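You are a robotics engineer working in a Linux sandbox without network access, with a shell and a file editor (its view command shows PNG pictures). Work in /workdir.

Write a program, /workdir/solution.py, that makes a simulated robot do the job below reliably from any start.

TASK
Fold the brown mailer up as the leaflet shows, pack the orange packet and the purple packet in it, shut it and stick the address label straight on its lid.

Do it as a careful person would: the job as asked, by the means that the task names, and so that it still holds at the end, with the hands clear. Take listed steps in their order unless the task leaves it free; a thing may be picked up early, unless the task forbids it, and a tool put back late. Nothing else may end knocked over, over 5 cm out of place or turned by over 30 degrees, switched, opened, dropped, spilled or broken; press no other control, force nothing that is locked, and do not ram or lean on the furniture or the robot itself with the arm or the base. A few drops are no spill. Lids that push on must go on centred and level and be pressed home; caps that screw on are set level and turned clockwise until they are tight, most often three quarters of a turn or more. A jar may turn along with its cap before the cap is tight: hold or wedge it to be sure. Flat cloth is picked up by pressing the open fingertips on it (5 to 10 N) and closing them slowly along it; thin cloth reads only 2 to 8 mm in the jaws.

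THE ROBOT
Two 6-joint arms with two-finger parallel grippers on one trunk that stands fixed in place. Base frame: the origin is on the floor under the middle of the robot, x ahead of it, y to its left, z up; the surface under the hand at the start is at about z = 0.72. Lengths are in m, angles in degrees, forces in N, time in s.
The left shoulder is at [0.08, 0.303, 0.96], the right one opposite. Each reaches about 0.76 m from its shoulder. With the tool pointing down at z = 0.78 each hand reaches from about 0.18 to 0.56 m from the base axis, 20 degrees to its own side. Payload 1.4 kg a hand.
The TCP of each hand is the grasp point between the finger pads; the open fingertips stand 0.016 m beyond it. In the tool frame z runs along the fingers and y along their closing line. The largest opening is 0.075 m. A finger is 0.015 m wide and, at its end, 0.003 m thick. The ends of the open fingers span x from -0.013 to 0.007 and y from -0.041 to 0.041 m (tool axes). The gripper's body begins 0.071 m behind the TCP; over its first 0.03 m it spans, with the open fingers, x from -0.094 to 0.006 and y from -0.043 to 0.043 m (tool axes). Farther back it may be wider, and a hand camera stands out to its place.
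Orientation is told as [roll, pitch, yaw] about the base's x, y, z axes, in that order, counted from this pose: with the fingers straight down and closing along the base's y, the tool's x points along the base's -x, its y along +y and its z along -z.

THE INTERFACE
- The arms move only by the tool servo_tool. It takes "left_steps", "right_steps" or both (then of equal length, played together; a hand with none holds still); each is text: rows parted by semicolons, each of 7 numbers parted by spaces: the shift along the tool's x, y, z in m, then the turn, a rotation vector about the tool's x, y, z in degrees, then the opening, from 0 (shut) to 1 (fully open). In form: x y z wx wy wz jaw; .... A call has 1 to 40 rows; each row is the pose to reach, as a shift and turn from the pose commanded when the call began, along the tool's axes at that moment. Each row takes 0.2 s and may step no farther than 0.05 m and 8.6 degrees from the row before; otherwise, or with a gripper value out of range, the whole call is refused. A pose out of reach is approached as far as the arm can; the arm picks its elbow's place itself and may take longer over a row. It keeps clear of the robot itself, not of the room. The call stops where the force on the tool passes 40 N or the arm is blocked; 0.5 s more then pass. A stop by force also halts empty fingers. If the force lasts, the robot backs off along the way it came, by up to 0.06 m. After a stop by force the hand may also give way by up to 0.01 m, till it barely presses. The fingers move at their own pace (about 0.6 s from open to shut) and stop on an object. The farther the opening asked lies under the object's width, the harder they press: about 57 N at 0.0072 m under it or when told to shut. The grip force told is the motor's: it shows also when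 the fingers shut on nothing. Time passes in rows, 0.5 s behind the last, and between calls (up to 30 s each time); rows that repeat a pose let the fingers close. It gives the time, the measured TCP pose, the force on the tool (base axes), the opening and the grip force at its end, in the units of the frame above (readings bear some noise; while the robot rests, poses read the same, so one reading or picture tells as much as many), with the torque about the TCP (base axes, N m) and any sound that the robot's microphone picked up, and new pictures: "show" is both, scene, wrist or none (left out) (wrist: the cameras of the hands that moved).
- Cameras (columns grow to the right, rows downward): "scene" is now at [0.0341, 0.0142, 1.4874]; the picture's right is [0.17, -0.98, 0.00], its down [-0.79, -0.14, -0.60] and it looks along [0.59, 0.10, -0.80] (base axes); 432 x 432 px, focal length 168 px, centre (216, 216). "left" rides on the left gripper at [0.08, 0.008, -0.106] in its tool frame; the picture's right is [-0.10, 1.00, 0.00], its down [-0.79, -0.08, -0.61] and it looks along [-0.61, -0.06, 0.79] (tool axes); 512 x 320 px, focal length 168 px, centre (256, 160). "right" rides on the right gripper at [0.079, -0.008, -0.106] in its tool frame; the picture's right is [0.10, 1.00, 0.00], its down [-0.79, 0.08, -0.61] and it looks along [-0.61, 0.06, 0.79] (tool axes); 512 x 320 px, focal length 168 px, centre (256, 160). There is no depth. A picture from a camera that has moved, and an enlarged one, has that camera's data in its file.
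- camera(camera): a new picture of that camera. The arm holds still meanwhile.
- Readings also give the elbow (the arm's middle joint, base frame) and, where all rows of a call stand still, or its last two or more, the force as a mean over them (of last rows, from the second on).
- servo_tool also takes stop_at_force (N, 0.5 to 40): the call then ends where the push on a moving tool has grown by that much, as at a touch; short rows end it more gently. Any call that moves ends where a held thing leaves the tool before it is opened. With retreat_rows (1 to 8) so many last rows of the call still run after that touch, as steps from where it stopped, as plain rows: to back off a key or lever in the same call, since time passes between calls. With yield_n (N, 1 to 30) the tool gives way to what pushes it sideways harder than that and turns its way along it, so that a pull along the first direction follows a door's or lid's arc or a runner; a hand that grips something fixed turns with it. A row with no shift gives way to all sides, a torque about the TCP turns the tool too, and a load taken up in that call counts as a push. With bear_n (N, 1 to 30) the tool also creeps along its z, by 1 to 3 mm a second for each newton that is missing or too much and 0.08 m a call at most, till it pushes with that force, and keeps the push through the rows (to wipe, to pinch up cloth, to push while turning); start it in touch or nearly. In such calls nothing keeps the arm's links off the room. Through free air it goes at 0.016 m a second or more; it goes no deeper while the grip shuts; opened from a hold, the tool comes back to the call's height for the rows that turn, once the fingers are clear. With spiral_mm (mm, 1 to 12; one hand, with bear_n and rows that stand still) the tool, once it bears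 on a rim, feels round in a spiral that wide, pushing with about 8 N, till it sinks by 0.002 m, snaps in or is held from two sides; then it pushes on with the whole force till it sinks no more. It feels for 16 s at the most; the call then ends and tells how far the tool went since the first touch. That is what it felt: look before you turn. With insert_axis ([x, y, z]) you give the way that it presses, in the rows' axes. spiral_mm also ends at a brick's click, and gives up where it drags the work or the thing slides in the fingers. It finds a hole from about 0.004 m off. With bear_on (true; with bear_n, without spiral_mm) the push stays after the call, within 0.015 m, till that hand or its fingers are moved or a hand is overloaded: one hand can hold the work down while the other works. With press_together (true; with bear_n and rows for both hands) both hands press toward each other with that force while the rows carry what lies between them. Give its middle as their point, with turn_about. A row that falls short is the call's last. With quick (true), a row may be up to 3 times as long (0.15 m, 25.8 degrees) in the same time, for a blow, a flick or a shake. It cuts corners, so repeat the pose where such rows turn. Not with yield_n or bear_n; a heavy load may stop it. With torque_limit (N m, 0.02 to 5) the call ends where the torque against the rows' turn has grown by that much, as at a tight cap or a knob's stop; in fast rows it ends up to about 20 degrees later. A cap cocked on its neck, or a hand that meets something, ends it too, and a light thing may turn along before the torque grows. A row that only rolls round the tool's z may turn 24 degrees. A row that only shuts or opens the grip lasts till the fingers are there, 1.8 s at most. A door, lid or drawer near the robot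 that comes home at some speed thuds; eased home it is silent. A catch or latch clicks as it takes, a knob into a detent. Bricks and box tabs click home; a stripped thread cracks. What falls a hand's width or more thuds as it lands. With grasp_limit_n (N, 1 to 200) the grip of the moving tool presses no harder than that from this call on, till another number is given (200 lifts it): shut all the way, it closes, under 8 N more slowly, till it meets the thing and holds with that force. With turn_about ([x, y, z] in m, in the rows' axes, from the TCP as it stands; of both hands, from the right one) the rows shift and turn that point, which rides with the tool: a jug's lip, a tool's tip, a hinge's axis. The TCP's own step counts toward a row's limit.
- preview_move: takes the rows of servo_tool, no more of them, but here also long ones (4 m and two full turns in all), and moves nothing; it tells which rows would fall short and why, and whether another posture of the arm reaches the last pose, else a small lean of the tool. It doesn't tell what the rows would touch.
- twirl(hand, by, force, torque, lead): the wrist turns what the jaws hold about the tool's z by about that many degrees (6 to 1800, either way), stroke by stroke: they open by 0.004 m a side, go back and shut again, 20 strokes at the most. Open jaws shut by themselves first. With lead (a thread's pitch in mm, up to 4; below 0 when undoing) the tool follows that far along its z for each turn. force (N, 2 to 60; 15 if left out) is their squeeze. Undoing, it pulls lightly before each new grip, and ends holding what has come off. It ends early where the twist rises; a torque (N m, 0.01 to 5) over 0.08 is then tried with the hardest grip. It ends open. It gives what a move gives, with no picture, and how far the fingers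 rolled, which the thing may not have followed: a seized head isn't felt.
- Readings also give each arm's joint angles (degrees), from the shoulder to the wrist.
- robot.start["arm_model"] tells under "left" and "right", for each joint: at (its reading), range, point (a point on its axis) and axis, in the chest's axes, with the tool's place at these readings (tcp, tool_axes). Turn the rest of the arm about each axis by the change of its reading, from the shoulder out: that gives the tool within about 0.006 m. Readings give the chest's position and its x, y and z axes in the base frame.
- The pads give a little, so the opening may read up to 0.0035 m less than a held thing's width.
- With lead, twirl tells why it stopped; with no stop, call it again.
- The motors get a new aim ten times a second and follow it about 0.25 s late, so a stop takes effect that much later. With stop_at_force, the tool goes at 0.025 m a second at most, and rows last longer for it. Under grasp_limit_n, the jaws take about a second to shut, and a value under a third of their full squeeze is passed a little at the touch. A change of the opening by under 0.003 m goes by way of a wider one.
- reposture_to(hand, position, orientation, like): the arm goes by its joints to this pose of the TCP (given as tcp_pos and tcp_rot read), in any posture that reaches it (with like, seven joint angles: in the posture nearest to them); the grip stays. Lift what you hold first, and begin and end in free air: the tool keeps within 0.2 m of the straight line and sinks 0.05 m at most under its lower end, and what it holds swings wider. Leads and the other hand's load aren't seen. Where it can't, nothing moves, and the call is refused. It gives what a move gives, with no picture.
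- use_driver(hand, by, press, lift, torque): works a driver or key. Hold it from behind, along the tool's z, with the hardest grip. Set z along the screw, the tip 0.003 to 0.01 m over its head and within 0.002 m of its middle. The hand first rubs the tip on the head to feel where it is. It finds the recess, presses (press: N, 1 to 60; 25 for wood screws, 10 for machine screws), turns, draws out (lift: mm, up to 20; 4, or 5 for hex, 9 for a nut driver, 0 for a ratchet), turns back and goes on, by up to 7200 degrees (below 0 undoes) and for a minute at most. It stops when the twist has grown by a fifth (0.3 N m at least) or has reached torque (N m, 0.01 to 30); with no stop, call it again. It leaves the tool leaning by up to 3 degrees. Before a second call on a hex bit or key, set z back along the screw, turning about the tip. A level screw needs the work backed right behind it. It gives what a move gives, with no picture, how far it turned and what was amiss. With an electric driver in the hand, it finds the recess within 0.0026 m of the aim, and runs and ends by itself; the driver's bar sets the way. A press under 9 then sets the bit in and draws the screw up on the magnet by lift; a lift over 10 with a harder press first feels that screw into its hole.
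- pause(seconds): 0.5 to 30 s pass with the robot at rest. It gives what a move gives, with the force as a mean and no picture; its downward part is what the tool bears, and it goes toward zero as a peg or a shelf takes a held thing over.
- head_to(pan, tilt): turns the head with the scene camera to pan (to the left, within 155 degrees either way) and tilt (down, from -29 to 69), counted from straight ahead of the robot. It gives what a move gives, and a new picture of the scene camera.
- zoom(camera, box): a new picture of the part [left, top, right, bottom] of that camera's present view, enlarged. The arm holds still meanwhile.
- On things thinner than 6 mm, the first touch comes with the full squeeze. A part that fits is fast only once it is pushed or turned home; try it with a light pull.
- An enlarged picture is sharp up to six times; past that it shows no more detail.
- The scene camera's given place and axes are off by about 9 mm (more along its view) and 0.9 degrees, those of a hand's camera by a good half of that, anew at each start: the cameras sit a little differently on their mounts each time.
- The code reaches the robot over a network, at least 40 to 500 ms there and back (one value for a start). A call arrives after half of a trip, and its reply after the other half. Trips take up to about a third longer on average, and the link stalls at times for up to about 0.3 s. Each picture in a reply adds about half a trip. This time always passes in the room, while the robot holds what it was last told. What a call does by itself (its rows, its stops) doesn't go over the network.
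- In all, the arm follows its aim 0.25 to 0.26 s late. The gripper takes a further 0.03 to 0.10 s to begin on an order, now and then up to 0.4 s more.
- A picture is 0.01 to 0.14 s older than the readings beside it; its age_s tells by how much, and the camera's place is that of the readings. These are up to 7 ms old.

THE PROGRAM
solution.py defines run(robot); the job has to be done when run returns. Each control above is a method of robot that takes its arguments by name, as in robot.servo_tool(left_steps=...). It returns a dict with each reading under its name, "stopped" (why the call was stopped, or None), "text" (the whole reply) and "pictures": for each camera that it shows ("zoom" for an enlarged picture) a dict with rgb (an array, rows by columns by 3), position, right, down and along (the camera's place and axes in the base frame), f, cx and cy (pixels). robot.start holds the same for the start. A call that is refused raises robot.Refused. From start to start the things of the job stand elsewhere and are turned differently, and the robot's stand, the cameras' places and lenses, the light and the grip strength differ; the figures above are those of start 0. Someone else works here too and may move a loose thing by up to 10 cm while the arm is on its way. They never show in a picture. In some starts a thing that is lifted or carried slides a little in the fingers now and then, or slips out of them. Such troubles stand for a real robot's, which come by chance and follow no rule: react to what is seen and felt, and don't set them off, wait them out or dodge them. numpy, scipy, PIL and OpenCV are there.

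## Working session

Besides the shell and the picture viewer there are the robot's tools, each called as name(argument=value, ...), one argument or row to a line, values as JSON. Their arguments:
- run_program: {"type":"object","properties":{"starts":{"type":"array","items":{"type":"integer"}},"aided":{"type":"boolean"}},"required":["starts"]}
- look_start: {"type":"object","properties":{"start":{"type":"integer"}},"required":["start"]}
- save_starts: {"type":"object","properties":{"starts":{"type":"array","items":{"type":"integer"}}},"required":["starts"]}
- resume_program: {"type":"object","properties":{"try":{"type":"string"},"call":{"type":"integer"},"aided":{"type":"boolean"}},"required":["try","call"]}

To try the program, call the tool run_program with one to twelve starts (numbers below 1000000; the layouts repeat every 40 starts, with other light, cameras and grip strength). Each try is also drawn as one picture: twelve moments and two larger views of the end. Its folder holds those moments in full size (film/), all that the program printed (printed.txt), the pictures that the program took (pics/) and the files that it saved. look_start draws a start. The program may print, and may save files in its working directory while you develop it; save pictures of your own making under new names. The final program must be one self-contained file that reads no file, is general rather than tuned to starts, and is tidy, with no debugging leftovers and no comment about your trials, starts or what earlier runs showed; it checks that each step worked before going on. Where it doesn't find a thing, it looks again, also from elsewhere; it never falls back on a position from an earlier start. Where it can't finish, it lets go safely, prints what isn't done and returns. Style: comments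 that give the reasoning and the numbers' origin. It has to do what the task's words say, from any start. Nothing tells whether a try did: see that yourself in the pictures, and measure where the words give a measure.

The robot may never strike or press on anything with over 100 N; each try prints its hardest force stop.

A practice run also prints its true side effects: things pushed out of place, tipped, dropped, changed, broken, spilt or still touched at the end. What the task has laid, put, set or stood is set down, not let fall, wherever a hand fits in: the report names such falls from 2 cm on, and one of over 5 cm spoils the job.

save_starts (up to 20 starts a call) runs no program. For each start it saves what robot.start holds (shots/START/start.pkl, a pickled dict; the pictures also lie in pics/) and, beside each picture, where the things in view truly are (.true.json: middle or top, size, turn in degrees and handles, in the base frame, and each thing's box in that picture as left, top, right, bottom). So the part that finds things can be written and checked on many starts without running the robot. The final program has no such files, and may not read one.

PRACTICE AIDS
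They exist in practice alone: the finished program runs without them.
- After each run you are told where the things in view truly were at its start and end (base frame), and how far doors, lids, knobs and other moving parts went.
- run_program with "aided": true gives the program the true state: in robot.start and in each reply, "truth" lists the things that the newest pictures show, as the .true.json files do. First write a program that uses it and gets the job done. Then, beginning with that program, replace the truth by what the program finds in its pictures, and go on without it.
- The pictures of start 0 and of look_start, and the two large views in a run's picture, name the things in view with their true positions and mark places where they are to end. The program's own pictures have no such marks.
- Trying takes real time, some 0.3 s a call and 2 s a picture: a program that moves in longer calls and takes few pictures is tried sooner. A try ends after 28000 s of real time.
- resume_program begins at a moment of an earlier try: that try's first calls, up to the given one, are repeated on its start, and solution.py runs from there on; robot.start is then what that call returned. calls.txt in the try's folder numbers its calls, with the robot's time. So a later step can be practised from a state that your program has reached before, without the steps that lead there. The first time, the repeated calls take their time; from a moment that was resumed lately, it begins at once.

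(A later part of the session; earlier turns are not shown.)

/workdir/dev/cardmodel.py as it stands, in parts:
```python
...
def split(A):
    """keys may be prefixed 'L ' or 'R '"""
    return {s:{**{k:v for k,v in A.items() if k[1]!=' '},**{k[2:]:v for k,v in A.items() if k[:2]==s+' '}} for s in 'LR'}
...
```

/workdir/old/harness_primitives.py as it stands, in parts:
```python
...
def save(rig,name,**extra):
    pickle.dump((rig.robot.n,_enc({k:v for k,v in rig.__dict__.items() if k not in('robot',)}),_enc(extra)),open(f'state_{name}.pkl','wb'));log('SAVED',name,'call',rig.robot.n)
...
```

run_program(
  starts=[3200,3246,3449,3297,3339,3024,3386,3071,3112,3155,3436,3197],
  aided=false,
)

```text
start 3200: the program ran to its end; ended at 838 s after 350 calls; force stops 1, the hardest at 40 N; side effects: none; picture: runs/156_start3200/film.png
truly, at the start (base frame, m): brown mailer middle [0.425, 0.105, 0.721], turned -138.0 degrees; orange packet middle [0.396, 0.525, 0.728], turned -61.0 degrees; brown mailer inside top [0.428, 0.102, 0.723], turned -138.0 degrees; purple packet middle [0.382, 0.354, 0.728], turned 18.0 degrees; address label middle [0.372, -0.267, 0.795], turned -81.0 degrees; side guide middle [0.35, -0.51, 0.728], turned -90.0 degrees; feed block middle [0.455, -0.525, 0.738], turned -90.0 degrees; label feeder middle [0.42, -0.26, 0.757], turned -81.0 degrees; side guide middle [0.35, -0.56, 0.728], turned -90.0 degrees; die spring middle [0.26, -0.534, 0.73], turned -90.0 degrees; slotted cheek middle [0.47, -0.615, 0.749], turned -90.0 degrees; pressure bar middle [0.355, -0.62, 0.726], turned -90.0 degrees; brown mailer front wall middle [0.372, 0.164, 0.721], turned to 0.0 degrees (shut 90.0, open 0.0); brown mailer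 left front ear middle [0.449, 0.232, 0.721], turned to -0.0 degrees (shut 90.0, open 0.0); slotted cheek middle [0.47, -0.68, 0.749], turned -90.0 degrees; pressure bar middle [0.355, -0.68, 0.726], turned -90.0 degrees
truly, at the end (base frame, m): brown mailer middle [0.381, 0.11, 0.721], turned -86.0 degrees; orange packet middle [0.396, 0.525, 0.728], turned -61.0 degrees; brown mailer inside top [0.385, 0.11, 0.723], turned -86.0 degrees; purple packet middle [0.382, 0.354, 0.728], turned 18.0 degrees; address label middle [0.372, -0.267, 0.795], turned -81.0 degrees; die spring middle [0.26, -0.534, 0.73], turned -90.0 degrees; side guide middle [0.35, -0.51, 0.728], turned -90.0 degrees; die spring middle [0.26, -0.586, 0.73], turned -90.0 degrees; side guide middle [0.35, -0.56, 0.728], turned -90.0 degrees; die spring middle [0.26, -0.638, 0.73], turned -90.0 degrees; pressure bar middle [0.355, -0.62, 0.726], turned -90.0 degrees; brown mailer left wall top middle [0.373, 0.227, 0.768], turned to 34.0 degrees (shut 90.0, open 0.0); feed block middle [0.455, -0.525, 0.738], turned -90.0 degrees; die spring middle [0.26, -0.69, 0.73], turned -90.0 degrees; brown mailer left inner wall middle [0.375, 0.202, 0.78], turned to 76.6 degrees (shut 90.0, open 0.0); brown mailer left lid wing middle [0.433, 0.205, 0.828], turned to 1.2 degrees (shut 90.0, open 0.0)
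truly, parts that move: brown mailer front wall turns from 90 (shut) to 0 (open) degrees: 0 at the start, 0 to 146.2 on the way, 86.4 at the end; brown mailer left front ear turns from 90 (shut) to 0 (open) degrees: -0 at the start, -27.7 to 159.1 on the way, 88.7 at the end; brown mailer back wall turns from 90 (shut) to 0 (open) degrees: -0 at the start, -0.1 to 147.2 on the way, 86.2 at the end; brown mailer right outer wall turns from 90 (shut) to 0 (open) degrees: -0 at the start, -0.1 to 4.4 on the way, 0.5 at the end; brown mailer left outer wall turns from 90 (shut) to 0 (open) degrees: -0 at the start, -0.1 to 91.4 on the way, 89.7 at the end; brown mailer right front ear turns from 90 (shut) to 0 (open) degrees: -0 at the start, -27.7 to 155.1 on the way, 91.7 at the end; brown mailer right back ear turns from 90 (shut) to 0 (open) degrees: 0 at the start, -26 to 151.4 on the way, 83.2 at the end; brown mailer left back ear turns from 90 (shut) to 0 (open) degrees: 0 at the start, -26 to 150 on the way, 87.3 at the end
Stopped because the left wall's tabs do not take. Not done: roll the left wall over, raise the right wall, roll the right wall over, square the tray up, fold the right wing, fold the left wing, pack the orange packet, pack the purple packet, shut the lid, stick the label on

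start 3246: the program ran to its end; ended at 1095 s after 541 calls; force stops 1, the hardest at 40 N; side effects: none; picture: runs/156_start3246/film.png
truly, at the start (base frame, m): brown mailer middle [0.409, 0.051, 0.721], turned 177.0 degrees; orange packet middle [0.338, 0.323, 0.728], turned 137.0 degrees; brown mailer inside top [0.409, 0.047, 0.723], turned 177.0 degrees; purple packet middle [0.56, 0.264, 0.728], turned 38.0 degrees; address label middle [0.495, -0.254, 0.795], turned -83.0 degrees; brown mailer right lid wing middle [0.309, -0.103, 0.721], turned to 0.0 degrees (shut 90.0, open 0.0); brown mailer right back ear middle [0.302, -0.022, 0.721], turned to 0.0 degrees (shut 90.0, open 0.0); brown mailer back wall middle [0.405, -0.029, 0.721], turned to -0.0 degrees (shut 90.0, open 0.0); brown mailer lid middle [0.401, -0.107, 0.721], turned to -0.0 degrees (shut 90.0, open 0.0); brown mailer right outer wall middle [0.298, 0.057, 0.721], turned to -0.0 degrees (shut 90.0, open 0.0); brown mailer right wall top middle [0.267, 0.058, 0.721], turned to -0.0 degrees (shut 90.0, open 0.0); brown mailer tuck flap middle [0.397, -0.182, 0.721], turned to -0.0 degrees (shut 90.0, open 0.0); brown mailer right inner wall middle [0.237, 0.06, 0.721], turned to -0.0 degrees (shut 90.0, open 0.0); brown mailer left lid wing middle [0.493, -0.112, 0.721], turned to 0.0 degrees (shut 90.0, open 0.0); brown mailer left back ear middle [0.508, -0.033, 0.721], turned to 0.0 degrees (shut 90.0, open 0.0); brown mailer right front ear middle [0.31, 0.135, 0.721], turned to -0.0 degrees (shut 90.0, open 0.0)
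truly, at the end (base frame, m): brown mailer middle [0.398, -0.017, 0.721], turned -68.0 degrees; purple packet middle [0.399, -0.023, 0.747], turned -69.0 degrees; address label middle [0.405, -0.035, 0.776], turned -67.0 degrees; die spring middle [0.31, -0.584, 0.73], turned -90.0 degrees; side guide middle [0.4, -0.56, 0.728], turned -90.0 degrees; die spring middle [0.31, -0.636, 0.73], turned -90.0 degrees; pin cap middle [0.33, 0.635, 0.738], turned -47.0 degrees; side guide middle [0.4, -0.61, 0.728], turned -90.0 degrees; axle cap middle [0.395, 0.634, 0.742], turned 81.0 degrees; die spring middle [0.31, -0.688, 0.73], turned -90.0 degrees; wooden hub middle [0.34, 0.715, 0.746], turned -118.0 degrees; pressure bar middle [0.405, -0.67, 0.726], turned -90.0 degrees; feed block middle [0.505, -0.575, 0.738], turned -90.0 degrees; bobbin cradle middle [0.415, 0.68, 0.73], turned -90.0 degrees; die spring middle [0.31, -0.74, 0.73], turned -90.0 degrees; paper bobbin middle [0.47, 0.71, 0.777], turned -118.0 degrees
truly, parts that move: brown mailer right lid wing turns from 90 (shut) to 0 (open) degrees: 0 at the start, 0 to 160.9 on the way, 91.1 at the end; brown mailer right back ear turns from 90 (shut) to 0 (open) degrees: 0 at the start, -11.4 to 152.2 on the way, 89.4 at the end; brown mailer back wall turns from 90 (shut) to 0 (open) degrees: -0 at the start, -0.2 to 141.6 on the way, 88.8 at the end; brown mailer lid turns from 90 (shut) to 0 (open) degrees: -0 at the start, -5.3 to 93.9 on the way, 93.8 at the end; brown mailer right outer wall turns from 90 (shut) to 0 (open) degrees: -0 at the start, -0.6 to 90.5 on the way, 89.5 at the end; brown mailer right wall top turns from 90 (shut) to 0 (open) degrees: -0 at the start, -0.5 to 96 on the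 way, 84.6 at the end; brown mailer tuck flap turns from 90 (shut) to 0 (open) degrees: -0 at the start, -0.4 to 117 on the way, 85.4 at the end; brown mailer right inner wall turns from 90 (shut) to 0 (open) degrees: -0 at the start, -2.9 to 100.2 on the way, 94.6 at the end

start 3449: the program ran to its end; ended at 1100 s after 543 calls; force stops 0; side effects: none; picture: runs/156_start3449/film.png
truly, at the start (base frame, m): brown mailer middle [0.529, 0.116, 0.721], turned 66.0 degrees; orange packet middle [0.358, 0.354, 0.728], turned 150.0 degrees; brown mailer inside top [0.525, 0.118, 0.723], turned 66.0 degrees; purple packet middle [0.515, 0.419, 0.728], turned 177.0 degrees; address label middle [0.429, -0.28, 0.795], turned -101.0 degrees; brown mailer tuck flap middle [0.315, 0.209, 0.721], turned to -0.0 degrees (shut 90.0, open 0.0); brown mailer lid middle [0.384, 0.18, 0.721], turned to -0.0 degrees (shut 90.0, open 0.0); brown mailer right lid wing middle [0.42, 0.264, 0.721], turned to 0.0 degrees (shut 90.0, open 0.0); brown mailer left lid wing middle [0.346, 0.096, 0.721], turned to 0.0 degrees (shut 90.0, open 0.0); brown mailer left back ear middle [0.416, 0.053, 0.721], turned to 0.0 degrees (shut 90.0, open 0.0); brown mailer left inner wall middle [0.46, -0.042, 0.721], turned to 0.0 degrees (shut 90.0, open 0.0); brown mailer back wall middle [0.456, 0.148, 0.721], turned to -0.0 degrees (shut 90.0, open 0.0); brown mailer left wall top middle [0.472, -0.014, 0.721], turned to 0.0 degrees (shut 90.0, open 0.0); brown mailer right back ear middle [0.498, 0.242, 0.721], turned to 0.0 degrees (shut 90.0, open 0.0); brown mailer left outer wall middle [0.485, 0.014, 0.721], turned to -0.0 degrees (shut 90.0, open 0.0);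 brown mailer right outer wall middle [0.574, 0.218, 0.721], turned to -0.0 degrees (shut 90.0, open 0.0)
truly, at the end (base frame, m): brown mailer middle [0.407, -0.021, 0.721], turned -66.0 degrees; purple packet middle [0.407, -0.025, 0.747], turned 114.0 degrees; address label middle [0.414, -0.038, 0.776], turned -66.0 degrees; die spring middle [0.31, -0.584, 0.73], turned -90.0 degrees; side guide middle [0.4, -0.56, 0.728], turned -90.0 degrees; die spring middle [0.31, -0.636, 0.73], turned -90.0 degrees; axle cap middle [0.395, 0.634, 0.742], turned 81.0 degrees; side guide middle [0.4, -0.61, 0.728], turned -90.0 degrees; die spring middle [0.31, -0.688, 0.73], turned -90.0 degrees; wooden hub middle [0.34, 0.715, 0.746], turned -118.0 degrees; label feeder middle [0.476, -0.29, 0.757], turned -101.0 degrees; pressure bar middle [0.405, -0.67, 0.726], turned -90.0 degrees; feed block middle [0.505, -0.575, 0.738], turned -90.0 degrees; bobbin cradle middle [0.415, 0.68, 0.73], turned -90.0 degrees; die spring middle [0.31, -0.74, 0.73], turned -90.0 degrees; paper bobbin middle [0.47, 0.71, 0.777], turned -118.0 degrees
truly, parts that move: brown mailer tuck flap turns from 90 (shut) to 0 (open) degrees: -0 at the start, -0.7 to 123.4 on the way, 85.5 at the end; brown mailer lid turns from 90 (shut) to 0 (open) degrees: -0 at the start, -5.2 to 93.9 on the way, 93.7 at the end; brown mailer right lid wing turns from 90 (shut) to 0 (open) degrees: 0 at the start, -0.1 to 159.5 on the way, 91.9 at the end; brown mailer left lid wing turns from 90 (shut) to 0 (open) degrees: 0 at the start, 0 to 165.4 on the way, 97.5 at the end; brown mailer left back ear turns from 90 (shut) to 0 (open) degrees: 0 at the start, -21.8 to 150.4 on the way, 89.4 at the end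; brown mailer left inner wall turns from 90 (shut) to 0 (open) degrees: 0 at the start, -6 to 101.9 on the way, 97.7 at the end; brown mailer back wall turns from 90 (shut) to 0 (open) degrees: -0 at the start, -0.2 to 145.8 on the way, 88.9 at the end; brown mailer left wall top turns from 90 (shut) to 0 (open) degrees: 0 at the start, -0.3 to 98.8 on the way, 81.5 at the end

start 3297: the program ran to its end; ended at 1061 s after 517 calls; force stops 0; side effects: none; picture: runs/156_start3297/film.png
truly, at the start (base frame, m): brown mailer middle [0.335, -0.021, 0.721], turned -108.0 degrees; orange packet middle [0.264, 0.206, 0.728], turned 83.0 degrees; brown mailer inside top [0.338, -0.022, 0.723], turned -108.0 degrees; purple packet middle [0.362, 0.287, 0.728], turned -130.0 degrees; address label middle [0.292, -0.333, 0.795], turned -57.0 degrees; brown mailer left front ear middle [0.291, 0.101, 0.721], turned to -0.0 degrees (shut 90.0, open 0.0); brown mailer right outer wall middle [0.301, -0.127, 0.721], turned to -0.0 degrees (shut 90.0, open 0.0); brown mailer left wall top middle [0.378, 0.114, 0.721], turned to 0.0 degrees (shut 90.0, open 0.0); brown mailer left inner wall middle [0.387, 0.143, 0.721], turned to 0.0 degrees (shut 90.0, open 0.0); brown mailer right wall top middle [0.291, -0.156, 0.721], turned to 0.0 degrees (shut 90.0, open 0.0); brown mailer left outer wall middle [0.368, 0.085, 0.721], turned to -0.0 degrees (shut 90.0, open 0.0); brown mailer right inner wall middle [0.282, -0.185, 0.721], turned to 0.0 degrees (shut 90.0, open 0.0); brown mailer right back ear middle [0.378, -0.143, 0.721], turned to 0.0 degrees (shut 90.0, open 0.0); brown mailer right front ear middle [0.228, -0.095, 0.721], turned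 to -0.0 degrees (shut 90.0, open 0.0); brown mailer back wall middle [0.411, -0.045, 0.721], turned to -0.0 degrees (shut 90.0, open 0.0); brown mailer front wall middle [0.259, 0.003, 0.721], turned to 0.0 degrees (shut 90.0, open 0.0)
truly, at the end (base frame, m): brown mailer middle [0.391, -0.03, 0.721], turned -68.0 degrees; purple packet middle [0.393, -0.035, 0.747], turned 111.0 degrees; address label middle [0.4, -0.047, 0.776], turned -68.0 degrees; axle cap middle [0.295, 0.584, 0.742], turned 81.0 degrees; pin cap middle [0.23, 0.585, 0.738], turned -47.0 degrees; label feeder middle [0.332, -0.307, 0.757], turned -57.0 degrees; side guide middle [0.3, -0.61, 0.728], turned -90.0 degrees; die spring middle [0.21, -0.634, 0.73], turned -90.0 degrees; paper bobbin middle [0.37, 0.66, 0.777], turned -118.0 degrees; bobbin cradle middle [0.315, 0.63, 0.73], turned -90.0 degrees; wooden hub middle [0.24, 0.665, 0.746], turned -118.0 degrees; side guide middle [0.3, -0.66, 0.728], turned -90.0 degrees; die spring middle [0.21, -0.686, 0.73], turned -90.0 degrees; feed block middle [0.405, -0.625, 0.738], turned -90.0 degrees; pressure bar middle [0.305, -0.72, 0.726], turned -90.0 degrees; die spring middle [0.21, -0.738, 0.73], turned -90.0 degrees
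truly, parts that move: brown mailer left front ear turns from 90 (shut) to 0 (open) degrees: -0 at the start, -29 to 151.6 on the way, 89.4 at the end; brown mailer right outer wall turns from 90 (shut) to 0 (open) degrees: -0 at the start, -0.2 to 90.5 on the way, 89.5 at the end; brown mailer left wall top turns from 90 (shut) to 0 (open) degrees: 0 at the start, -0.3 to 98 on the way, 90.7 at the end; brown mailer left inner wall turns from 90 (shut) to 0 (open) degrees: 0 at the start, -5.4 to 99.6 on the way, 88.5 at the end; brown mailer right wall top turns from 90 (shut) to 0 (open) degrees: 0 at the start, -0.6 to 98.1 on the way, 83.3 at the end; brown mailer left outer wall turns from 90 (shut) to 0 (open) degrees: -0 at the start, -0 to 90.6 on the way, 89.5 at the end; brown mailer right inner wall turns from 90 (shut) to 0 (open) degrees: 0 at the start, -2.7 to 103.5 on the way, 95.9 at the end; brown mailer right back ear turns from 90 (shut) to 0 (open) degrees: 0 at the start, -17.1 to 151.4 on the way, 89.4 at the end

start 3339: the program ran to its end; ended at 1295 s after 629 calls; force stops 1, the hardest at 40 N; side effects: none; picture: runs/156_start3339/film.png
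truly, at the start (base frame, m): brown mailer middle [0.528, 0.09, 0.721], turned 123.0 degrees; orange packet middle [0.692, 0.199, 0.728], turned 155.0 degrees; brown mailer inside top [0.525, 0.087, 0.723], turned 123.0 degrees; purple packet middle [0.624, 0.329, 0.728], turned 163.0 degrees; address label middle [0.464, -0.233, 0.795], turned -91.0 degrees; brown mailer tuck flap middle [0.333, -0.038, 0.721], turned to -0.0 degrees (shut 90.0, open 0.0); brown mailer right inner wall middle [0.434, 0.234, 0.721], turned to 0.0 degrees (shut 90.0, open 0.0); brown mailer right wall top middle [0.451, 0.208, 0.721], turned to 0.0 degrees (shut 90.0, open 0.0); brown mailer lid middle [0.395, 0.003, 0.721], turned to -0.0 degrees (shut 90.0, open 0.0); brown mailer right lid wing middle [0.344, 0.08, 0.721], turned to 0.0 degrees (shut 90.0, open 0.0); brown mailer right back ear middle [0.406, 0.133, 0.721], turned to 0.0 degrees (shut 90.0, open 0.0); brown mailer right outer wall middle [0.467, 0.183, 0.721], turned to -0.0 degrees (shut 90.0, open 0.0); brown mailer left lid wing middle [0.445, -0.074, 0.721], turned to 0.0 degrees (shut 90.0, open 0.0); brown mailer right front ear middle [0.538, 0.219, 0.721], turned to -0.0 degrees (shut 90.0, open 0.0); brown mailer back wall middle [0.461, 0.046, 0.721], turned to -0.0 degrees (shut 90.0, open 0.0); brown mailer left back ear middle [0.518, -0.039, 0.721], turned to 0.0 degrees (shut 90.0, open 0.0)
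truly, at the end (base frame, m): brown mailer middle [0.425, -0.016, 0.721], turned -65.0 degrees; purple packet middle [0.422, -0.021, 0.747], turned 115.0 degrees; address label middle [0.435, -0.031, 0.776], turned -65.0 degrees; die spring middle [0.41, -0.584, 0.73], turned -90.0 degrees; die spring middle [0.41, -0.636, 0.73], turned -90.0 degrees; pin cap middle [0.43, 0.635, 0.738], turned -47.0 degrees; side guide middle [0.5, -0.56, 0.728], turned -90.0 degrees; die spring middle [0.41, -0.688, 0.73], turned -90.0 degrees; side guide middle [0.5, -0.61, 0.728], turned -90.0 degrees; axle cap middle [0.495, 0.634, 0.742], turned 81.0 degrees; label feeder middle [0.512, -0.234, 0.757], turned -91.0 degrees; die spring middle [0.41, -0.74, 0.73], turned -90.0 degrees; pressure bar middle [0.505, -0.67, 0.726], turned -90.0 degrees; bobbin cradle middle [0.515, 0.68, 0.73], turned -90.0 degrees; feed block middle [0.605, -0.575, 0.738], turned -90.0 degrees; pressure bar middle [0.505, -0.73, 0.726], turned -90.0 degrees
truly, parts that move: brown mailer tuck flap turns from 90 (shut) to 0 (open) degrees: -0 at the start, -1.7 to 122.5 on the way, 85.8 at the end; brown mailer right inner wall turns from 90 (shut) to 0 (open) degrees: 0 at the start, -2.9 to 100.3 on the way, 92.6 at the end; brown mailer right wall top turns from 90 (shut) to 0 (open) degrees: 0 at the start, -0.6 to 98.7 on the way, 86.7 at the end; brown mailer lid turns from 90 (shut) to 0 (open) degrees: -0 at the start, -5.6 to 93.5 on the way, 93.4 at the end; brown mailer right lid wing turns from 90 (shut) to 0 (open) degrees: 0 at the start, -0.1 to 159.2 on the way, 93.6 at the end; brown mailer right back ear turns from 90 (shut) to 0 (open) degrees: 0 at the start, -22.2 to 151.3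 on the way, 89.4 at the end; brown mailer right outer wall turns from 90 (shut) to 0 (open) degrees: -0 at the start, -0.3 to 90.5 on the way, 89.5 at the end; brown mailer left lid wing turns from 90 (shut) to 0 (open) degrees: 0 at the start, 0 to 166.4 on the way, 96.8 at the end

start 3024: the program ran to its end; ended at 1121 s after 544 calls; force stops 2, the hardest at 42 N; side effects: none; picture: runs/156_start3024/film.png
truly, at the start (base frame, m): brown mailer middle [0.433, -0.056, 0.721], turned 10.0 degrees; orange packet middle [0.445, 0.303, 0.728], turned 131.0 degrees; brown mailer inside top [0.432, -0.052, 0.723], turned 10.0 degrees; purple packet middle [0.596, 0.128, 0.728], turned 154.0 degrees; address label middle [0.338, -0.422, 0.795], turned -67.0 degrees; brown mailer left front ear middle [0.346, -0.152, 0.721], turned to -0.0 degrees (shut 90.0, open 0.0); brown mailer front wall middle [0.447, -0.135, 0.721], turned to -0.0 degrees (shut 90.0, open 0.0); label feeder middle [0.383, -0.404, 0.757], turned -67.0 degrees; brown mailer left outer wall middle [0.324, -0.076, 0.721], turned to 0.0 degrees (shut 90.0, open 0.0); brown mailer left wall top middle [0.294, -0.081, 0.721], turned to -0.0 degrees (shut 90.0, open 0.0); brown mailer left inner wall middle [0.264, -0.087, 0.721], turned to -0.0 degrees (shut 90.0, open 0.0); brown mailer left lid wing middle [0.314, 0.084, 0.721], turned to 0.0 degrees (shut 90.0, open 0.0); brown mailer left back ear middle [0.318, 0.003, 0.721], turned to 0.0 degrees (shut 90.0, open 0.0); brown mailer right front ear middle [0.548, -0.115, 0.721], turned to -0.0 degrees (shut 90.0, open 0.0); brown mailer lid middle [0.405, 0.1, 0.721], turned to -0.0 degrees (shut 90.0, open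 0.0); brown mailer tuck flap middle [0.392, 0.173, 0.721], turned to -0.0 degrees (shut 90.0, open 0.0)
truly, at the end (base frame, m): brown mailer middle [0.399, -0.035, 0.721], turned -70.0 degrees; purple packet middle [0.397, -0.036, 0.747], turned 109.0 degrees; address label middle [0.405, -0.053, 0.776], turned -72.0 degrees; label feeder middle [0.383, -0.404, 0.757], turned -67.0 degrees; axle cap middle [0.395, 0.534, 0.742], turned 81.0 degrees; wooden hub middle [0.34, 0.615, 0.746], turned -118.0 degrees; bobbin cradle middle [0.415, 0.58, 0.73], turned -90.0 degrees; paper bobbin middle [0.47, 0.61, 0.777], turned -118.0 degrees; die spring middle [0.31, -0.684, 0.73], turned -90.0 degrees; side guide middle [0.4, -0.66, 0.728], turned -90.0 degrees; die spring middle [0.31, -0.736, 0.73], turned -90.0 degrees; side guide middle [0.4, -0.71, 0.728], turned -90.0 degrees; die spring middle [0.31, -0.788, 0.73], turned -90.0 degrees; feed block middle [0.505, -0.675, 0.738], turned -90.0 degrees; pressure bar middle [0.405, -0.77, 0.726], turned -90.0 degrees; brown mailer right front ear middle [0.397, -0.12, 0.748], turned to 89.4 degrees (shut 90.0, open 0.0)
truly, parts that move: brown mailer left front ear turns from 90 (shut) to 0 (open) degrees: -0 at the start, -33.3 to 157.7 on the way, 89.4 at the end; brown mailer front wall turns from 90 (shut) to 0 (open) degrees: -0 at the start, -0 to 148.1 on the way, 88.1 at the end; brown mailer left outer wall turns from 90 (shut) to 0 (open) degrees: 0 at the start, 0 to 90.8 on the way, 89.5 at the end; brown mailer left wall top turns from 90 (shut) to 0 (open) degrees: -0 at the start, -0.4 to 99.2 on the way, 81.6 at the end; brown mailer left inner wall turns from 90 (shut) to 0 (open) degrees: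 -0 at the start, -2.9 to 99.7 on the way, 97.6 at the end; brown mailer left lid wing turns from 90 (shut) to 0 (open) degrees: 0 at the start, 0 to 165.4 on the way, 97.5 at the end; brown mailer left back ear turns from 90 (shut) to 0 (open) degrees: 0 at the start, -28.1 to 151.2 on the way, 89.5 at the end; brown mailer right front ear turns from 90 (shut) to 0 (open) degrees: -0 at the start, -33.3 to 153.7 on the way, 89.4 at the end

start 3386: the program ran to its end; ended at 1119 s after 543 calls; force stops 0; side effects: none; picture: runs/156_start3386/film.png
truly, at the start (base frame, m): brown mailer middle [0.487, 0.09, 0.721], turned 57.0 degrees; orange packet middle [0.573, 0.487, 0.728], turned -154.0 degrees; brown mailer inside top [0.484, 0.092, 0.723], turned 57.0 degrees; purple packet middle [0.446, 0.356, 0.728], turned 130.0 degrees; address label middle [0.558, -0.204, 0.795], turned -104.0 degrees; pin cap middle [0.38, 0.685, 0.738], turned -47.0 degrees; axle cap middle [0.445, 0.684, 0.742], turned 81.0 degrees; wooden hub middle [0.39, 0.765, 0.746], turned -118.0 degrees; brown mailer left inner wall middle [0.394, -0.055, 0.721], turned to 0.0 degrees (shut 90.0, open 0.0); brown mailer left back ear middle [0.366, 0.046, 0.721], turned to 0.0 degrees (shut 90.0, open 0.0); brown mailer left wall top middle [0.41, -0.029, 0.721], turned to 0.0 degrees (shut 90.0, open 0.0); brown mailer left lid wing middle [0.304, 0.099, 0.721], turned to 0.0 degrees (shut 90.0, open 0.0); brown mailer left outer wall middle [0.427, -0.003, 0.721], turned to -0.0 degrees (shut 90.0, open 0.0); bobbin cradle middle [0.465, 0.73, 0.73], turned -90.0 degrees; brown mailer left front ear middle [0.497, -0.039, 0.721], turned to -0.0 degrees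 (shut 90.0, open 0.0); brown mailer back wall middle [0.42, 0.133, 0.721], turned to -0.0 degrees (shut 90.0, open 0.0)
truly, at the end (base frame, m): brown mailer middle [0.39, -0.019, 0.721], turned -66.0 degrees; purple packet middle [0.39, -0.021, 0.747], turned 113.0 degrees; address label middle [0.398, -0.037, 0.776], turned -67.0 degrees; die spring middle [0.36, -0.534, 0.73], turned -90.0 degrees; die spring middle [0.36, -0.586, 0.73], turned -90.0 degrees; side guide middle [0.45, -0.51, 0.728], turned -90.0 degrees; die spring middle [0.36, -0.638, 0.73], turned -90.0 degrees; side guide middle [0.45, -0.56, 0.728], turned -90.0 degrees; die spring middle [0.36, -0.69, 0.73], turned -90.0 degrees; pressure bar middle [0.455, -0.62, 0.726], turned -90.0 degrees; axle cap middle [0.445, 0.684, 0.742], turned 81.0 degrees; pressure bar middle [0.455, -0.68, 0.726], turned -90.0 degrees; feed block middle [0.555, -0.525, 0.738], turned -90.0 degrees; slotted cheek middle [0.57, -0.615, 0.749], turned -90.0 degrees; bobbin cradle middle [0.465, 0.73, 0.73], turned -90.0 degrees; brown mailer right front ear middle [0.393, -0.105, 0.749], turned to 89.4 degrees (shut 90.0, open 0.0)
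truly, parts that move: brown mailer left inner wall turns from 90 (shut) to 0 (open) degrees: 0 at the start, -5.3 to 100.3 on the way, 98.3 at the end; brown mailer left back ear turns from 90 (shut) to 0 (open) degrees: 0 at the start, -14.8 to 149.2 on the way, 89.4 at the end; brown mailer left wall top turns from 90 (shut) to 0 (open) degrees: 0 at the start, -0.3 to 94.3 on the way, 80.8 at the end; brown mailer left lid wing turns from 90 (shut) to 0 (open) degrees: 0 at the start, -0.1 to 166 on the way, 96.8 at the end; brown mailer left outer wall turns from 90 (shut) to 0 (open) degrees: -0 at the start, -0.1 to 91 on the way, 89.5 at the end; brown mailer left front ear turns from 90 (shut) to 0 (open) degrees: -0 at the start, -28.1 to 157.8 on the way, 89.4 at the end; brown mailer back wall turns from 90 (shut) to 0 (open) degrees: -0 at the start, -0.2 to 143.2 on the way, 87.6 at the end; brown mailer tuck flap turns from 90 (shut) to 0 (open) degrees: -0 at the start, -0.8 to 126.7 on the way, 84 at the end

start 3071: the program ran to its end; ended at 1179 s after 545 calls; force stops 1, the hardest at 41 N; side effects: none; picture: runs/156_start3071/film.png
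truly, at the start (base frame, m): brown mailer middle [0.432, -0.136, 0.721], turned -20.0 degrees; orange packet middle [0.371, 0.169, 0.728], turned 65.0 degrees; brown mailer inside top [0.434, -0.132, 0.723], turned -20.0 degrees; purple packet middle [0.45, 0.282, 0.728], turned 154.0 degrees; address label middle [0.468, -0.475, 0.795], turned -66.0 degrees; brown mailer left front ear middle [0.309, -0.174, 0.721], turned to -0.0 degrees (shut 90.0, open 0.0); brown mailer front wall middle [0.405, -0.21, 0.721], turned to 0.0 degrees (shut 90.0, open 0.0); brown mailer left lid wing middle [0.401, 0.045, 0.721], turned to 0.0 degrees (shut 90.0, open 0.0); brown mailer left outer wall middle [0.328, -0.097, 0.721], turned to -0.0 degrees (shut 90.0, open 0.0); brown mailer left back ear middle [0.363, -0.026, 0.721], turned to 0.0 degrees (shut 90.0, open 0.0); brown mailer left wall top middle [0.299, -0.087, 0.721], turned to 0.0 degrees (shut 90.0, open 0.0); brown mailer left inner wall middle [0.271, -0.076, 0.721], turned to 0.0 degrees (shut 90.0, open 0.0); brown mailer lid middle [0.487, 0.013, 0.721], turned to -0.0 degrees (shut 90.0, open 0.0); brown mailer back wall middle [0.46, -0.06, 0.721], turned to -0.0 degrees (shut 90.0, open 0.0); brown mailer right front ear middle [0.502, -0.245, 0.721], turned to -0.0 degrees (shut 90.0, open 0.0); brown mailer tuck flap middle [0.513, 0.083, 0.721], turned to -0.0 degrees (shut 90.0, open 0.0)
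truly, at the end (base frame, m): brown mailer middle [0.404, -0.03, 0.721], turned -66.0 degrees; orange packet middle [0.405, -0.035, 0.731], turned -66.0 degrees; brown mailer inside top [0.408, -0.028, 0.723], turned -66.0 degrees; purple packet middle [0.404, -0.037, 0.747], turned 114.0 degrees; address label middle [0.413, -0.047, 0.776], turned -66.0 degrees; pin cap middle [0.33, 0.485, 0.738], turned -47.0 degrees; wooden hub middle [0.34, 0.565, 0.746], turned -118.0 degrees; axle cap middle [0.395, 0.484, 0.742], turned 81.0 degrees; bobbin cradle middle [0.415, 0.53, 0.73], turned -90.0 degrees; paper bobbin middle [0.47, 0.56, 0.777], turned -118.0 degrees; label feeder middle [0.512, -0.455, 0.757], turned -66.0 degrees; die spring middle [0.31, -0.734, 0.73], turned -90.0 degrees; side guide middle [0.4, -0.71, 0.728], turned -90.0 degrees; die spring middle [0.31, -0.786, 0.73], turned -90.0 degrees; side guide middle [0.4, -0.76, 0.728], turned -90.0 degrees; brown mailer right front ear middle [0.409, -0.116, 0.749], turned to 89.4 degrees (shut 90.0, open 0.0)
truly, parts that move: brown mailer left front ear turns from 90 (shut) to 0 (open) degrees: -0 at the start, -27.9 to 153.7 on the way, 89.4 at the end; brown mailer front wall turns from 90 (shut) to 0 (open) degrees: 0 at the start, 0 to 146.7 on the way, 86 at the end; brown mailer left lid wing turns from 90 (shut) to 0 (open) degrees: 0 at the start, 0 to 165.2 on the way, 96.1 at the end; brown mailer left outer wall turns from 90 (shut) to 0 (open) degrees: -0 at the start, -0 to 91 on the way, 89.5 at the end; brown mailer left back ear turns from 90 (shut) to 0 (open) degrees: 0 at the start, -20.1 to 154 on the way, 89.4 at the end; brown mailer left wall top turns from 90 (shut) to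 0 (open) degrees: 0 at the start, -0.3 to 98.8 on the way, 81.3 at the end; brown mailer left inner wall turns from 90 (shut) to 0 (open) degrees: 0 at the start, -4.1 to 102.1 on the way, 97.9 at the end; brown mailer lid turns from 90 (shut) to 0 (open) degrees: -0 at the start, -4 to 95.1 on the way, 95 at the end

start 3112: the program ran to its end; ended at 1238 s after 549 calls; force stops 0; side effects: none; picture: runs/156_start3112/film.png
truly, at the start (base frame, m): brown mailer middle [0.435, -0.135, 0.721], turned -41.0 degrees; orange packet middle [0.465, 0.209, 0.728], turned -73.0 degrees; brown mailer inside top [0.438, -0.132, 0.723], turned -41.0 degrees; purple packet middle [0.335, 0.337, 0.728], turned -135.0 degrees; address label middle [0.379, -0.369, 0.795], turned -84.0 degrees; brown mailer left front ear middle [0.306, -0.126, 0.721], turned to -0.0 degrees (shut 90.0, open 0.0); brown mailer left inner wall middle [0.306, -0.021, 0.721], turned to 0.0 degrees (shut 90.0, open 0.0); brown mailer left outer wall middle [0.352, -0.061, 0.721], turned to -0.0 degrees (shut 90.0, open 0.0); brown mailer left back ear middle [0.41, -0.008, 0.721], turned to 0.0 degrees (shut 90.0, open 0.0); brown mailer left wall top middle [0.329, -0.041, 0.721], turned to 0.0 degrees (shut 90.0, open 0.0); brown mailer front wall middle [0.383, -0.195, 0.721], turned to 0.0 degrees (shut 90.0, open 0.0); brown mailer left lid wing middle [0.471, 0.046, 0.721], turned to 0.0 degrees (shut 90.0, open 0.0); brown mailer back wall middle [0.488, -0.074, 0.721], turned to -0.0 degrees (shut 90.0, open 0.0); brown mailer right front ear middle [0.461, -0.262, 0.721], turned to -0.0 degrees (shut 90.0, open 0.0); brown mailer right outer wall middle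 [0.519, -0.208, 0.721], turned to -0.0 degrees (shut 90.0, open 0.0); brown mailer lid middle [0.54, -0.016, 0.721], turned to -0.0 degrees (shut 90.0, open 0.0)
truly, at the end (base frame, m): brown mailer middle [0.41, -0.024, 0.721], turned -67.0 degrees; orange packet middle [0.412, -0.03, 0.731], turned -68.0 degrees; purple packet middle [0.411, -0.03, 0.747], turned 112.0 degrees; address label middle [0.42, -0.042, 0.776], turned -67.0 degrees; axle cap middle [0.395, 0.534, 0.742], turned 81.0 degrees; label feeder middle [0.426, -0.364, 0.757], turned -84.0 degrees; wooden hub middle [0.34, 0.615, 0.746], turned -118.0 degrees; bobbin cradle middle [0.415, 0.58, 0.73], turned -90.0 degrees; die spring middle [0.31, -0.684, 0.73], turned -90.0 degrees; paper bobbin middle [0.47, 0.61, 0.777], turned -118.0 degrees; side guide middle [0.4, -0.66, 0.728], turned -90.0 degrees; die spring middle [0.31, -0.736, 0.73], turned -90.0 degrees; side guide middle [0.4, -0.71, 0.728], turned -90.0 degrees; feed block middle [0.505, -0.675, 0.738], turned -90.0 degrees; die spring middle [0.31, -0.788, 0.73], turned -90.0 degrees; pressure bar middle [0.405, -0.77, 0.726], turned -90.0 degrees
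truly, parts that move: brown mailer left front ear turns from 90 (shut) to 0 (open) degrees: -0 at the start, -26.9 to 154.7 on the way, 89.4 at the end; brown mailer left inner wall turns from 90 (shut) to 0 (open) degrees: 0 at the start, -1.6 to 110.3 on the way, 98.8 at the end; brown mailer left outer wall turns from 90 (shut) to 0 (open) degrees: -0 at the start, -0.1 to 90.7 on the way, 89.5 at the end; brown mailer left back ear turns from 90 (shut) to 0 (open) degrees: 0 at the start, -20.1 to 152.6 on the way, 89.4 at the end; brown mailer left wall top turns from 90 (shut) to 0 (open) degrees: 0 at the start, -0.6 to 98.4 on the way, 80.3 at the end; brown mailer front wall turns from 90 (shut) to 0 (open) degrees: 0 at the start, 0 to 145.9 on the way, 85 at the end; brown mailer left lid wing turns from 90 (shut) to 0 (open) degrees: 0 at the start, -0.4 to 163.6 on the way, 94 at the end; brown mailer back wall turns from 90 (shut) to 0 (open) degrees: -0 at the start, -0.2 to 145.1 on the way, 86.6 at the end

start 3155: the program ran to its end; ended at 1177 s after 548 calls; force stops 1, the hardest at 40 N; side effects: none; picture: runs/156_start3155/film.png
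truly, at the start (base frame, m): brown mailer middle [0.282, -0.069, 0.721], turned -97.0 degrees; orange packet middle [0.357, 0.332, 0.728], turned -141.0 degrees; brown mailer inside top [0.286, -0.069, 0.723], turned -97.0 degrees; purple packet middle [0.57, 0.173, 0.728], turned 79.0 degrees; address label middle [0.402, -0.418, 0.795], turned -79.0 degrees; brown mailer right back ear middle [0.348, -0.18, 0.721], turned to 0.0 degrees (shut 90.0, open 0.0); brown mailer right outer wall middle [0.269, -0.179, 0.721], turned to -0.0 degrees (shut 90.0, open 0.0); brown mailer right wall top middle [0.265, -0.209, 0.721], turned to 0.0 degrees (shut 90.0, open 0.0); brown mailer right lid wing middle [0.429, -0.179, 0.721], turned to 0.0 degrees (shut 90.0, open 0.0); brown mailer right inner wall middle [0.262, -0.239, 0.721], turned to 0.0 degrees (shut 90.0, open 0.0); brown mailer back wall middle [0.362, -0.078, 0.721], turned to -0.0 degrees (shut 90.0, open 0.0); brown mailer lid middle [0.44, -0.088, 0.721], turned to -0.0 degrees (shut 90.0, open 0.0); brown mailer right front ear middle [0.192, -0.161, 0.721], turned to -0.0 degrees (shut 90.0, open 0.0); brown mailer left inner wall middle [0.303, 0.102, 0.721], turned to 0.0 degrees (shut 90.0, open 0.0); brown mailer left wall top middle [0.299, 0.072, 0.721], turned to 0.0 degrees (shut 90.0, open 0.0); brown mailer front wall middle [0.203, -0.059, 0.721], turned to -0.0 degrees (shut 90.0, open 0.0)
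truly, at the end (base frame, m): brown mailer middle [0.401, -0.032, 0.721], turned -66.0 degrees; purple packet middle [0.403, -0.039, 0.747], turned -66.0 degrees; address label middle [0.412, -0.052, 0.776], turned -67.0 degrees; pin cap middle [0.28, 0.535, 0.738], turned -47.0 degrees; axle cap middle [0.345, 0.534, 0.742], turned 81.0 degrees; wooden hub middle [0.29, 0.615, 0.746], turned -118.0 degrees; bobbin cradle middle [0.365, 0.58, 0.73], turned -90.0 degrees; paper bobbin middle [0.42, 0.61, 0.777], turned -118.0 degrees; label feeder middle [0.449, -0.408, 0.757], turned -79.0 degrees; die spring middle [0.26, -0.684, 0.73], turned -90.0 degrees; side guide middle [0.35, -0.66, 0.728], turned -90.0 degrees; die spring middle [0.26, -0.736, 0.73], turned -90.0 degrees; side guide middle [0.35, -0.71, 0.728], turned -90.0 degrees; feed block middle [0.455, -0.675, 0.738], turned -90.0 degrees; die spring middle [0.26, -0.788, 0.73], turned -90.0 degrees; pressure bar middle [0.355, -0.77, 0.726], turned -90.0 degrees
truly, parts that move: brown mailer right back ear turns from 90 (shut) to 0 (open) degrees: 0 at the start, -20 to 149 on the way, 89.4 at the end; brown mailer right outer wall turns from 90 (shut) to 0 (open) degrees: -0 at the start, -0.1 to 90.5 on the way, 89.5 at the end; brown mailer right wall top turns from 90 (shut) to 0 (open) degrees: 0 at the start, -0.7 to 98.6 on the way, 81.5 at the end; brown mailer right lid wing turns from 90 (shut) to 0 (open) degrees: 0 at the start, 0 to 157.8 on the way, 92.7 at the end; brown mailer right inner wall turns from 90 (shut) to 0 (open) degrees: 0 at the start, -3 to 105 on the way, 97.6 at the end; brown mailer back wall turns from 90 (shut) to 0 (open) degrees: -0 at the start, -0 to 145.1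 on the way, 87.5 at the end; brown mailer lid turns from 90 (shut) to 0 (open) degrees: -0 at the start, -5.4 to 95.2 on the way, 95 at the end; brown mailer right front ear turns from 90 (shut) to 0 (open) degrees: -0 at the start, -27.1 to 153.4 on the way, 89.4 at the end

start 3436: the program ran to its end; ended at 1066 s after 495 calls; force stops 0; side effects: none; picture: runs/156_start3436/film.png
truly, at the start (base frame, m): brown mailer middle [0.39, 0.114, 0.721], turned -97.0 degrees; orange packet middle [0.367, 0.425, 0.728], turned 56.0 degrees; brown mailer inside top [0.394, 0.113, 0.723], turned -97.0 degrees; purple packet middle [0.506, 0.352, 0.728], turned -88.0 degrees; address label middle [0.57, -0.181, 0.795], turned -98.0 degrees; brown mailer right front ear middle [0.3, 0.021, 0.721], turned to -0.0 degrees (shut 90.0, open 0.0); brown mailer right inner wall middle [0.37, -0.057, 0.721], turned to 0.0 degrees (shut 90.0, open 0.0); brown mailer right wall top middle [0.373, -0.027, 0.721], turned to 0.0 degrees (shut 90.0, open 0.0); brown mailer right outer wall middle [0.377, 0.003, 0.721], turned to -0.0 degrees (shut 90.0, open 0.0); brown mailer left front ear middle [0.324, 0.225, 0.721], turned to -0.0 degrees (shut 90.0, open 0.0); brown mailer front wall middle [0.311, 0.123, 0.721], turned to 0.0 degrees (shut 90.0, open 0.0); brown mailer left wall top middle [0.407, 0.254, 0.721], turned to 0.0 degrees (shut 90.0, open 0.0); brown mailer left outer wall middle [0.403, 0.224, 0.721], turned to -0.0 degrees (shut 90.0, open 0.0); brown mailer left inner wall middle [0.411, 0.284, 0.721], turned to 0.0 degrees (shut 90.0, open 0.0); brown mailer right back ear middle [0.456, 0.002, 0.721], turned to 0.0 degrees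 (shut 90.0, open 0.0); brown mailer left back ear middle [0.48, 0.206, 0.721], turned to 0.0 degrees (shut 90.0, open 0.0)
truly, at the end (base frame, m): brown mailer middle [0.402, -0.028, 0.721], turned -68.0 degrees; purple packet middle [0.402, -0.03, 0.747], turned 112.0 degrees; address label middle [0.407, -0.046, 0.776], turned -68.0 degrees; die spring middle [0.31, -0.534, 0.73], turned -90.0 degrees; die spring middle [0.31, -0.586, 0.73], turned -90.0 degrees; side guide middle [0.4, -0.51, 0.728], turned -90.0 degrees; die spring middle [0.31, -0.638, 0.73], turned -90.0 degrees; side guide middle [0.4, -0.56, 0.728], turned -90.0 degrees; pin cap middle [0.33, 0.685, 0.738], turned -47.0 degrees; pressure bar middle [0.405, -0.62, 0.726], turned -90.0 degrees; die spring middle [0.31, -0.69, 0.73], turned -90.0 degrees; axle cap middle [0.395, 0.684, 0.742], turned 81.0 degrees; feed block middle [0.505, -0.525, 0.738], turned -90.0 degrees; pressure bar middle [0.405, -0.68, 0.726], turned -90.0 degrees; wooden hub middle [0.34, 0.765, 0.746], turned -118.0 degrees; slotted cheek middle [0.52, -0.615, 0.749], turned -90.0 degrees
truly, parts that move: brown mailer right front ear turns from 90 (shut) to 0 (open) degrees: -0 at the start, -38.1 to 152.4 on the way, 89.4 at the end; brown mailer right inner wall turns from 90 (shut) to 0 (open) degrees: 0 at the start, -3.6 to 110.6 on the way, 98.6 at the end; brown mailer right wall top turns from 90 (shut) to 0 (open) degrees: 0 at the start, -0.6 to 99 on the way, 80.6 at the end; brown mailer right outer wall turns from 90 (shut) to 0 (open) degrees: -0 at the start, -0.2 to 90.5 on the way, 89.5 at the end; brown mailer left front ear turns from 90 (shut) to 0 (open) degrees: -0 at the start, -38.1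 to 158.3 on the way, 89.4 at the end; brown mailer front wall turns from 90 (shut) to 0 (open) degrees: 0 at the start, 0 to 149.2 on the way, 88.2 at the end; brown mailer left wall top turns from 90 (shut) to 0 (open) degrees: 0 at the start, -0.4 to 98.2 on the way, 82.9 at the end; brown mailer left outer wall turns from 90 (shut) to 0 (open) degrees: -0 at the start, -0 to 90.6 on the way, 89.5 at the end

start 3197: the program ran to its end; ended at 1337 s after 524 calls; force stops 0; side effects: none; picture: runs/156_start3197/film.png
truly, at the start (base frame, m): brown mailer middle [0.382, -0.053, 0.721], turned -100.0 degrees; orange packet middle [0.535, 0.165, 0.728], turned 84.0 degrees; brown mailer inside top [0.385, -0.054, 0.723], turned -100.0 degrees; purple packet middle [0.47, 0.357, 0.728], turned 17.0 degrees; address label middle [0.448, -0.366, 0.795], turned -100.0 degrees; brown mailer right outer wall middle [0.363, -0.162, 0.721], turned to -0.0 degrees (shut 90.0, open 0.0); brown mailer right wall top middle [0.357, -0.193, 0.721], turned to 0.0 degrees (shut 90.0, open 0.0); brown mailer right inner wall middle [0.352, -0.223, 0.721], turned to 0.0 degrees (shut 90.0, open 0.0); brown mailer left inner wall middle [0.411, 0.117, 0.721], turned to 0.0 degrees (shut 90.0, open 0.0); brown mailer right front ear middle [0.287, -0.141, 0.721], turned to -0.0 degrees (shut 90.0, open 0.0); brown mailer left wall top middle [0.406, 0.087, 0.721], turned to 0.0 degrees (shut 90.0, open 0.0); brown mailer right back ear middle [0.441, -0.168, 0.721], turned to 0.0 degrees (shut 90.0, open 0.0); brown mailer left front ear middle [0.322, 0.062, 0.721], turned to -0.0 degrees (shut 90.0, open 0.0); brown mailer left outer wall middle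 [0.4, 0.056, 0.721], turned to -0.0 degrees (shut 90.0, open 0.0); brown mailer front wall middle [0.303, -0.039, 0.721], turned to 0.0 degrees (shut 90.0, open 0.0); brown mailer back wall middle [0.461, -0.067, 0.721], turned to -0.0 degrees (shut 90.0, open 0.0)
truly, at the end (base frame, m): brown mailer middle [0.409, -0.018, 0.721], turned -64.0 degrees; purple packet middle [0.41, -0.021, 0.747], turned -64.0 degrees; address label middle [0.422, -0.034, 0.776], turned -63.0 degrees; pin cap middle [0.33, 0.535, 0.738], turned -47.0 degrees; axle cap middle [0.395, 0.534, 0.742], turned 81.0 degrees; wooden hub middle [0.34, 0.615, 0.746], turned -118.0 degrees; bobbin cradle middle [0.415, 0.58, 0.73], turned -90.0 degrees; label feeder middle [0.496, -0.374, 0.757], turned -100.0 degrees; paper bobbin middle [0.47, 0.61, 0.777], turned -118.0 degrees; die spring middle [0.31, -0.684, 0.73], turned -90.0 degrees; side guide middle [0.4, -0.66, 0.728], turned -90.0 degrees; die spring middle [0.31, -0.736, 0.73], turned -90.0 degrees; side guide middle [0.4, -0.71, 0.728], turned -90.0 degrees; feed block middle [0.505, -0.675, 0.738], turned -90.0 degrees; die spring middle [0.31, -0.788, 0.73], turned -90.0 degrees; pressure bar middle [0.405, -0.77, 0.726], turned -90.0 degrees
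truly, parts that move: brown mailer right outer wall turns from 90 (shut) to 0 (open) degrees: -0 at the start, -0.1 to 90.5 on the way, 89.5 at the end; brown mailer right wall top turns from 90 (shut) to 0 (open) degrees: 0 at the start, -0.6 to 98.7 on the way, 80.3 at the end; brown mailer right inner wall turns from 90 (shut) to 0 (open) degrees: 0 at the start, -3.7 to 105 on the way, 98.8 at the end; brown mailer left inner wall turns from 90 (shut) to 0 (open) degrees: 0 at the start, -4.3 to 100.8 on the way, 97.8 at the end; brown mailer right front ear turns from 90 (shut) to 0 (open) degrees: -0 at the start, -29.9 to 153 on the way, 89.4 at the end; brown mailer left wall top turns from 90 (shut) to 0 (open) degrees: 0 at the start, -0.4 to 99.2 on the way, 81.4 at the end; brown mailer right back ear turns from 90 (shut) to 0 (open) degrees: 0 at the start, -21.4 to 152.5 on the way, 89.4 at the end; brown mailer left front ear turns from 90 (shut) to 0 (open) degrees: -0 at the start, -29.9 to 153.7 on the way, 89.4 at the end
```

```bash
cd /workdir && cmp solution.py runs/156_start3197/solution.py && echo "same file as ran"; grep -c -i -E "truth|pickle|imwrite|RESUME" solution.py; for d in runs/156_start*; do echo "$d: [$(cut -c1-60 $d/printed.txt)]"; done; python dev/packs.py '156_start*'; python - <<'E'
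from PIL import Image, ImageDraw
import glob
W=400
z=sorted(glob.glob('runs/156_start3200/pics/*zoom*.png'))[-12:]
m=Image.new('RGB',(4*W,3*W))
for i,f in enumerate(z):
    im=Image.open(f).convert('RGB'); im.thumbnail((W,W))
    ImageDraw.Draw(im).text((4,4),f.split('/')[-1],fill=(255,0,0)); m.paste(im,(i%4*W,i//4*W))
m.save('/tmp/m.png')
E
```

```text
same file as ran
0
runs/156_start3024: []
runs/156_start3071: []
runs/156_start3112: []
runs/156_start3155: []
runs/156_start3197: []
runs/156_start3200: [Stopped because the left wall's tabs do not take. Not done: ]
runs/156_start3246: []
runs/156_start3297: []
runs/156_start3339: []
runs/156_start3386: []
runs/156_start3436: []
runs/156_start3449: []
```

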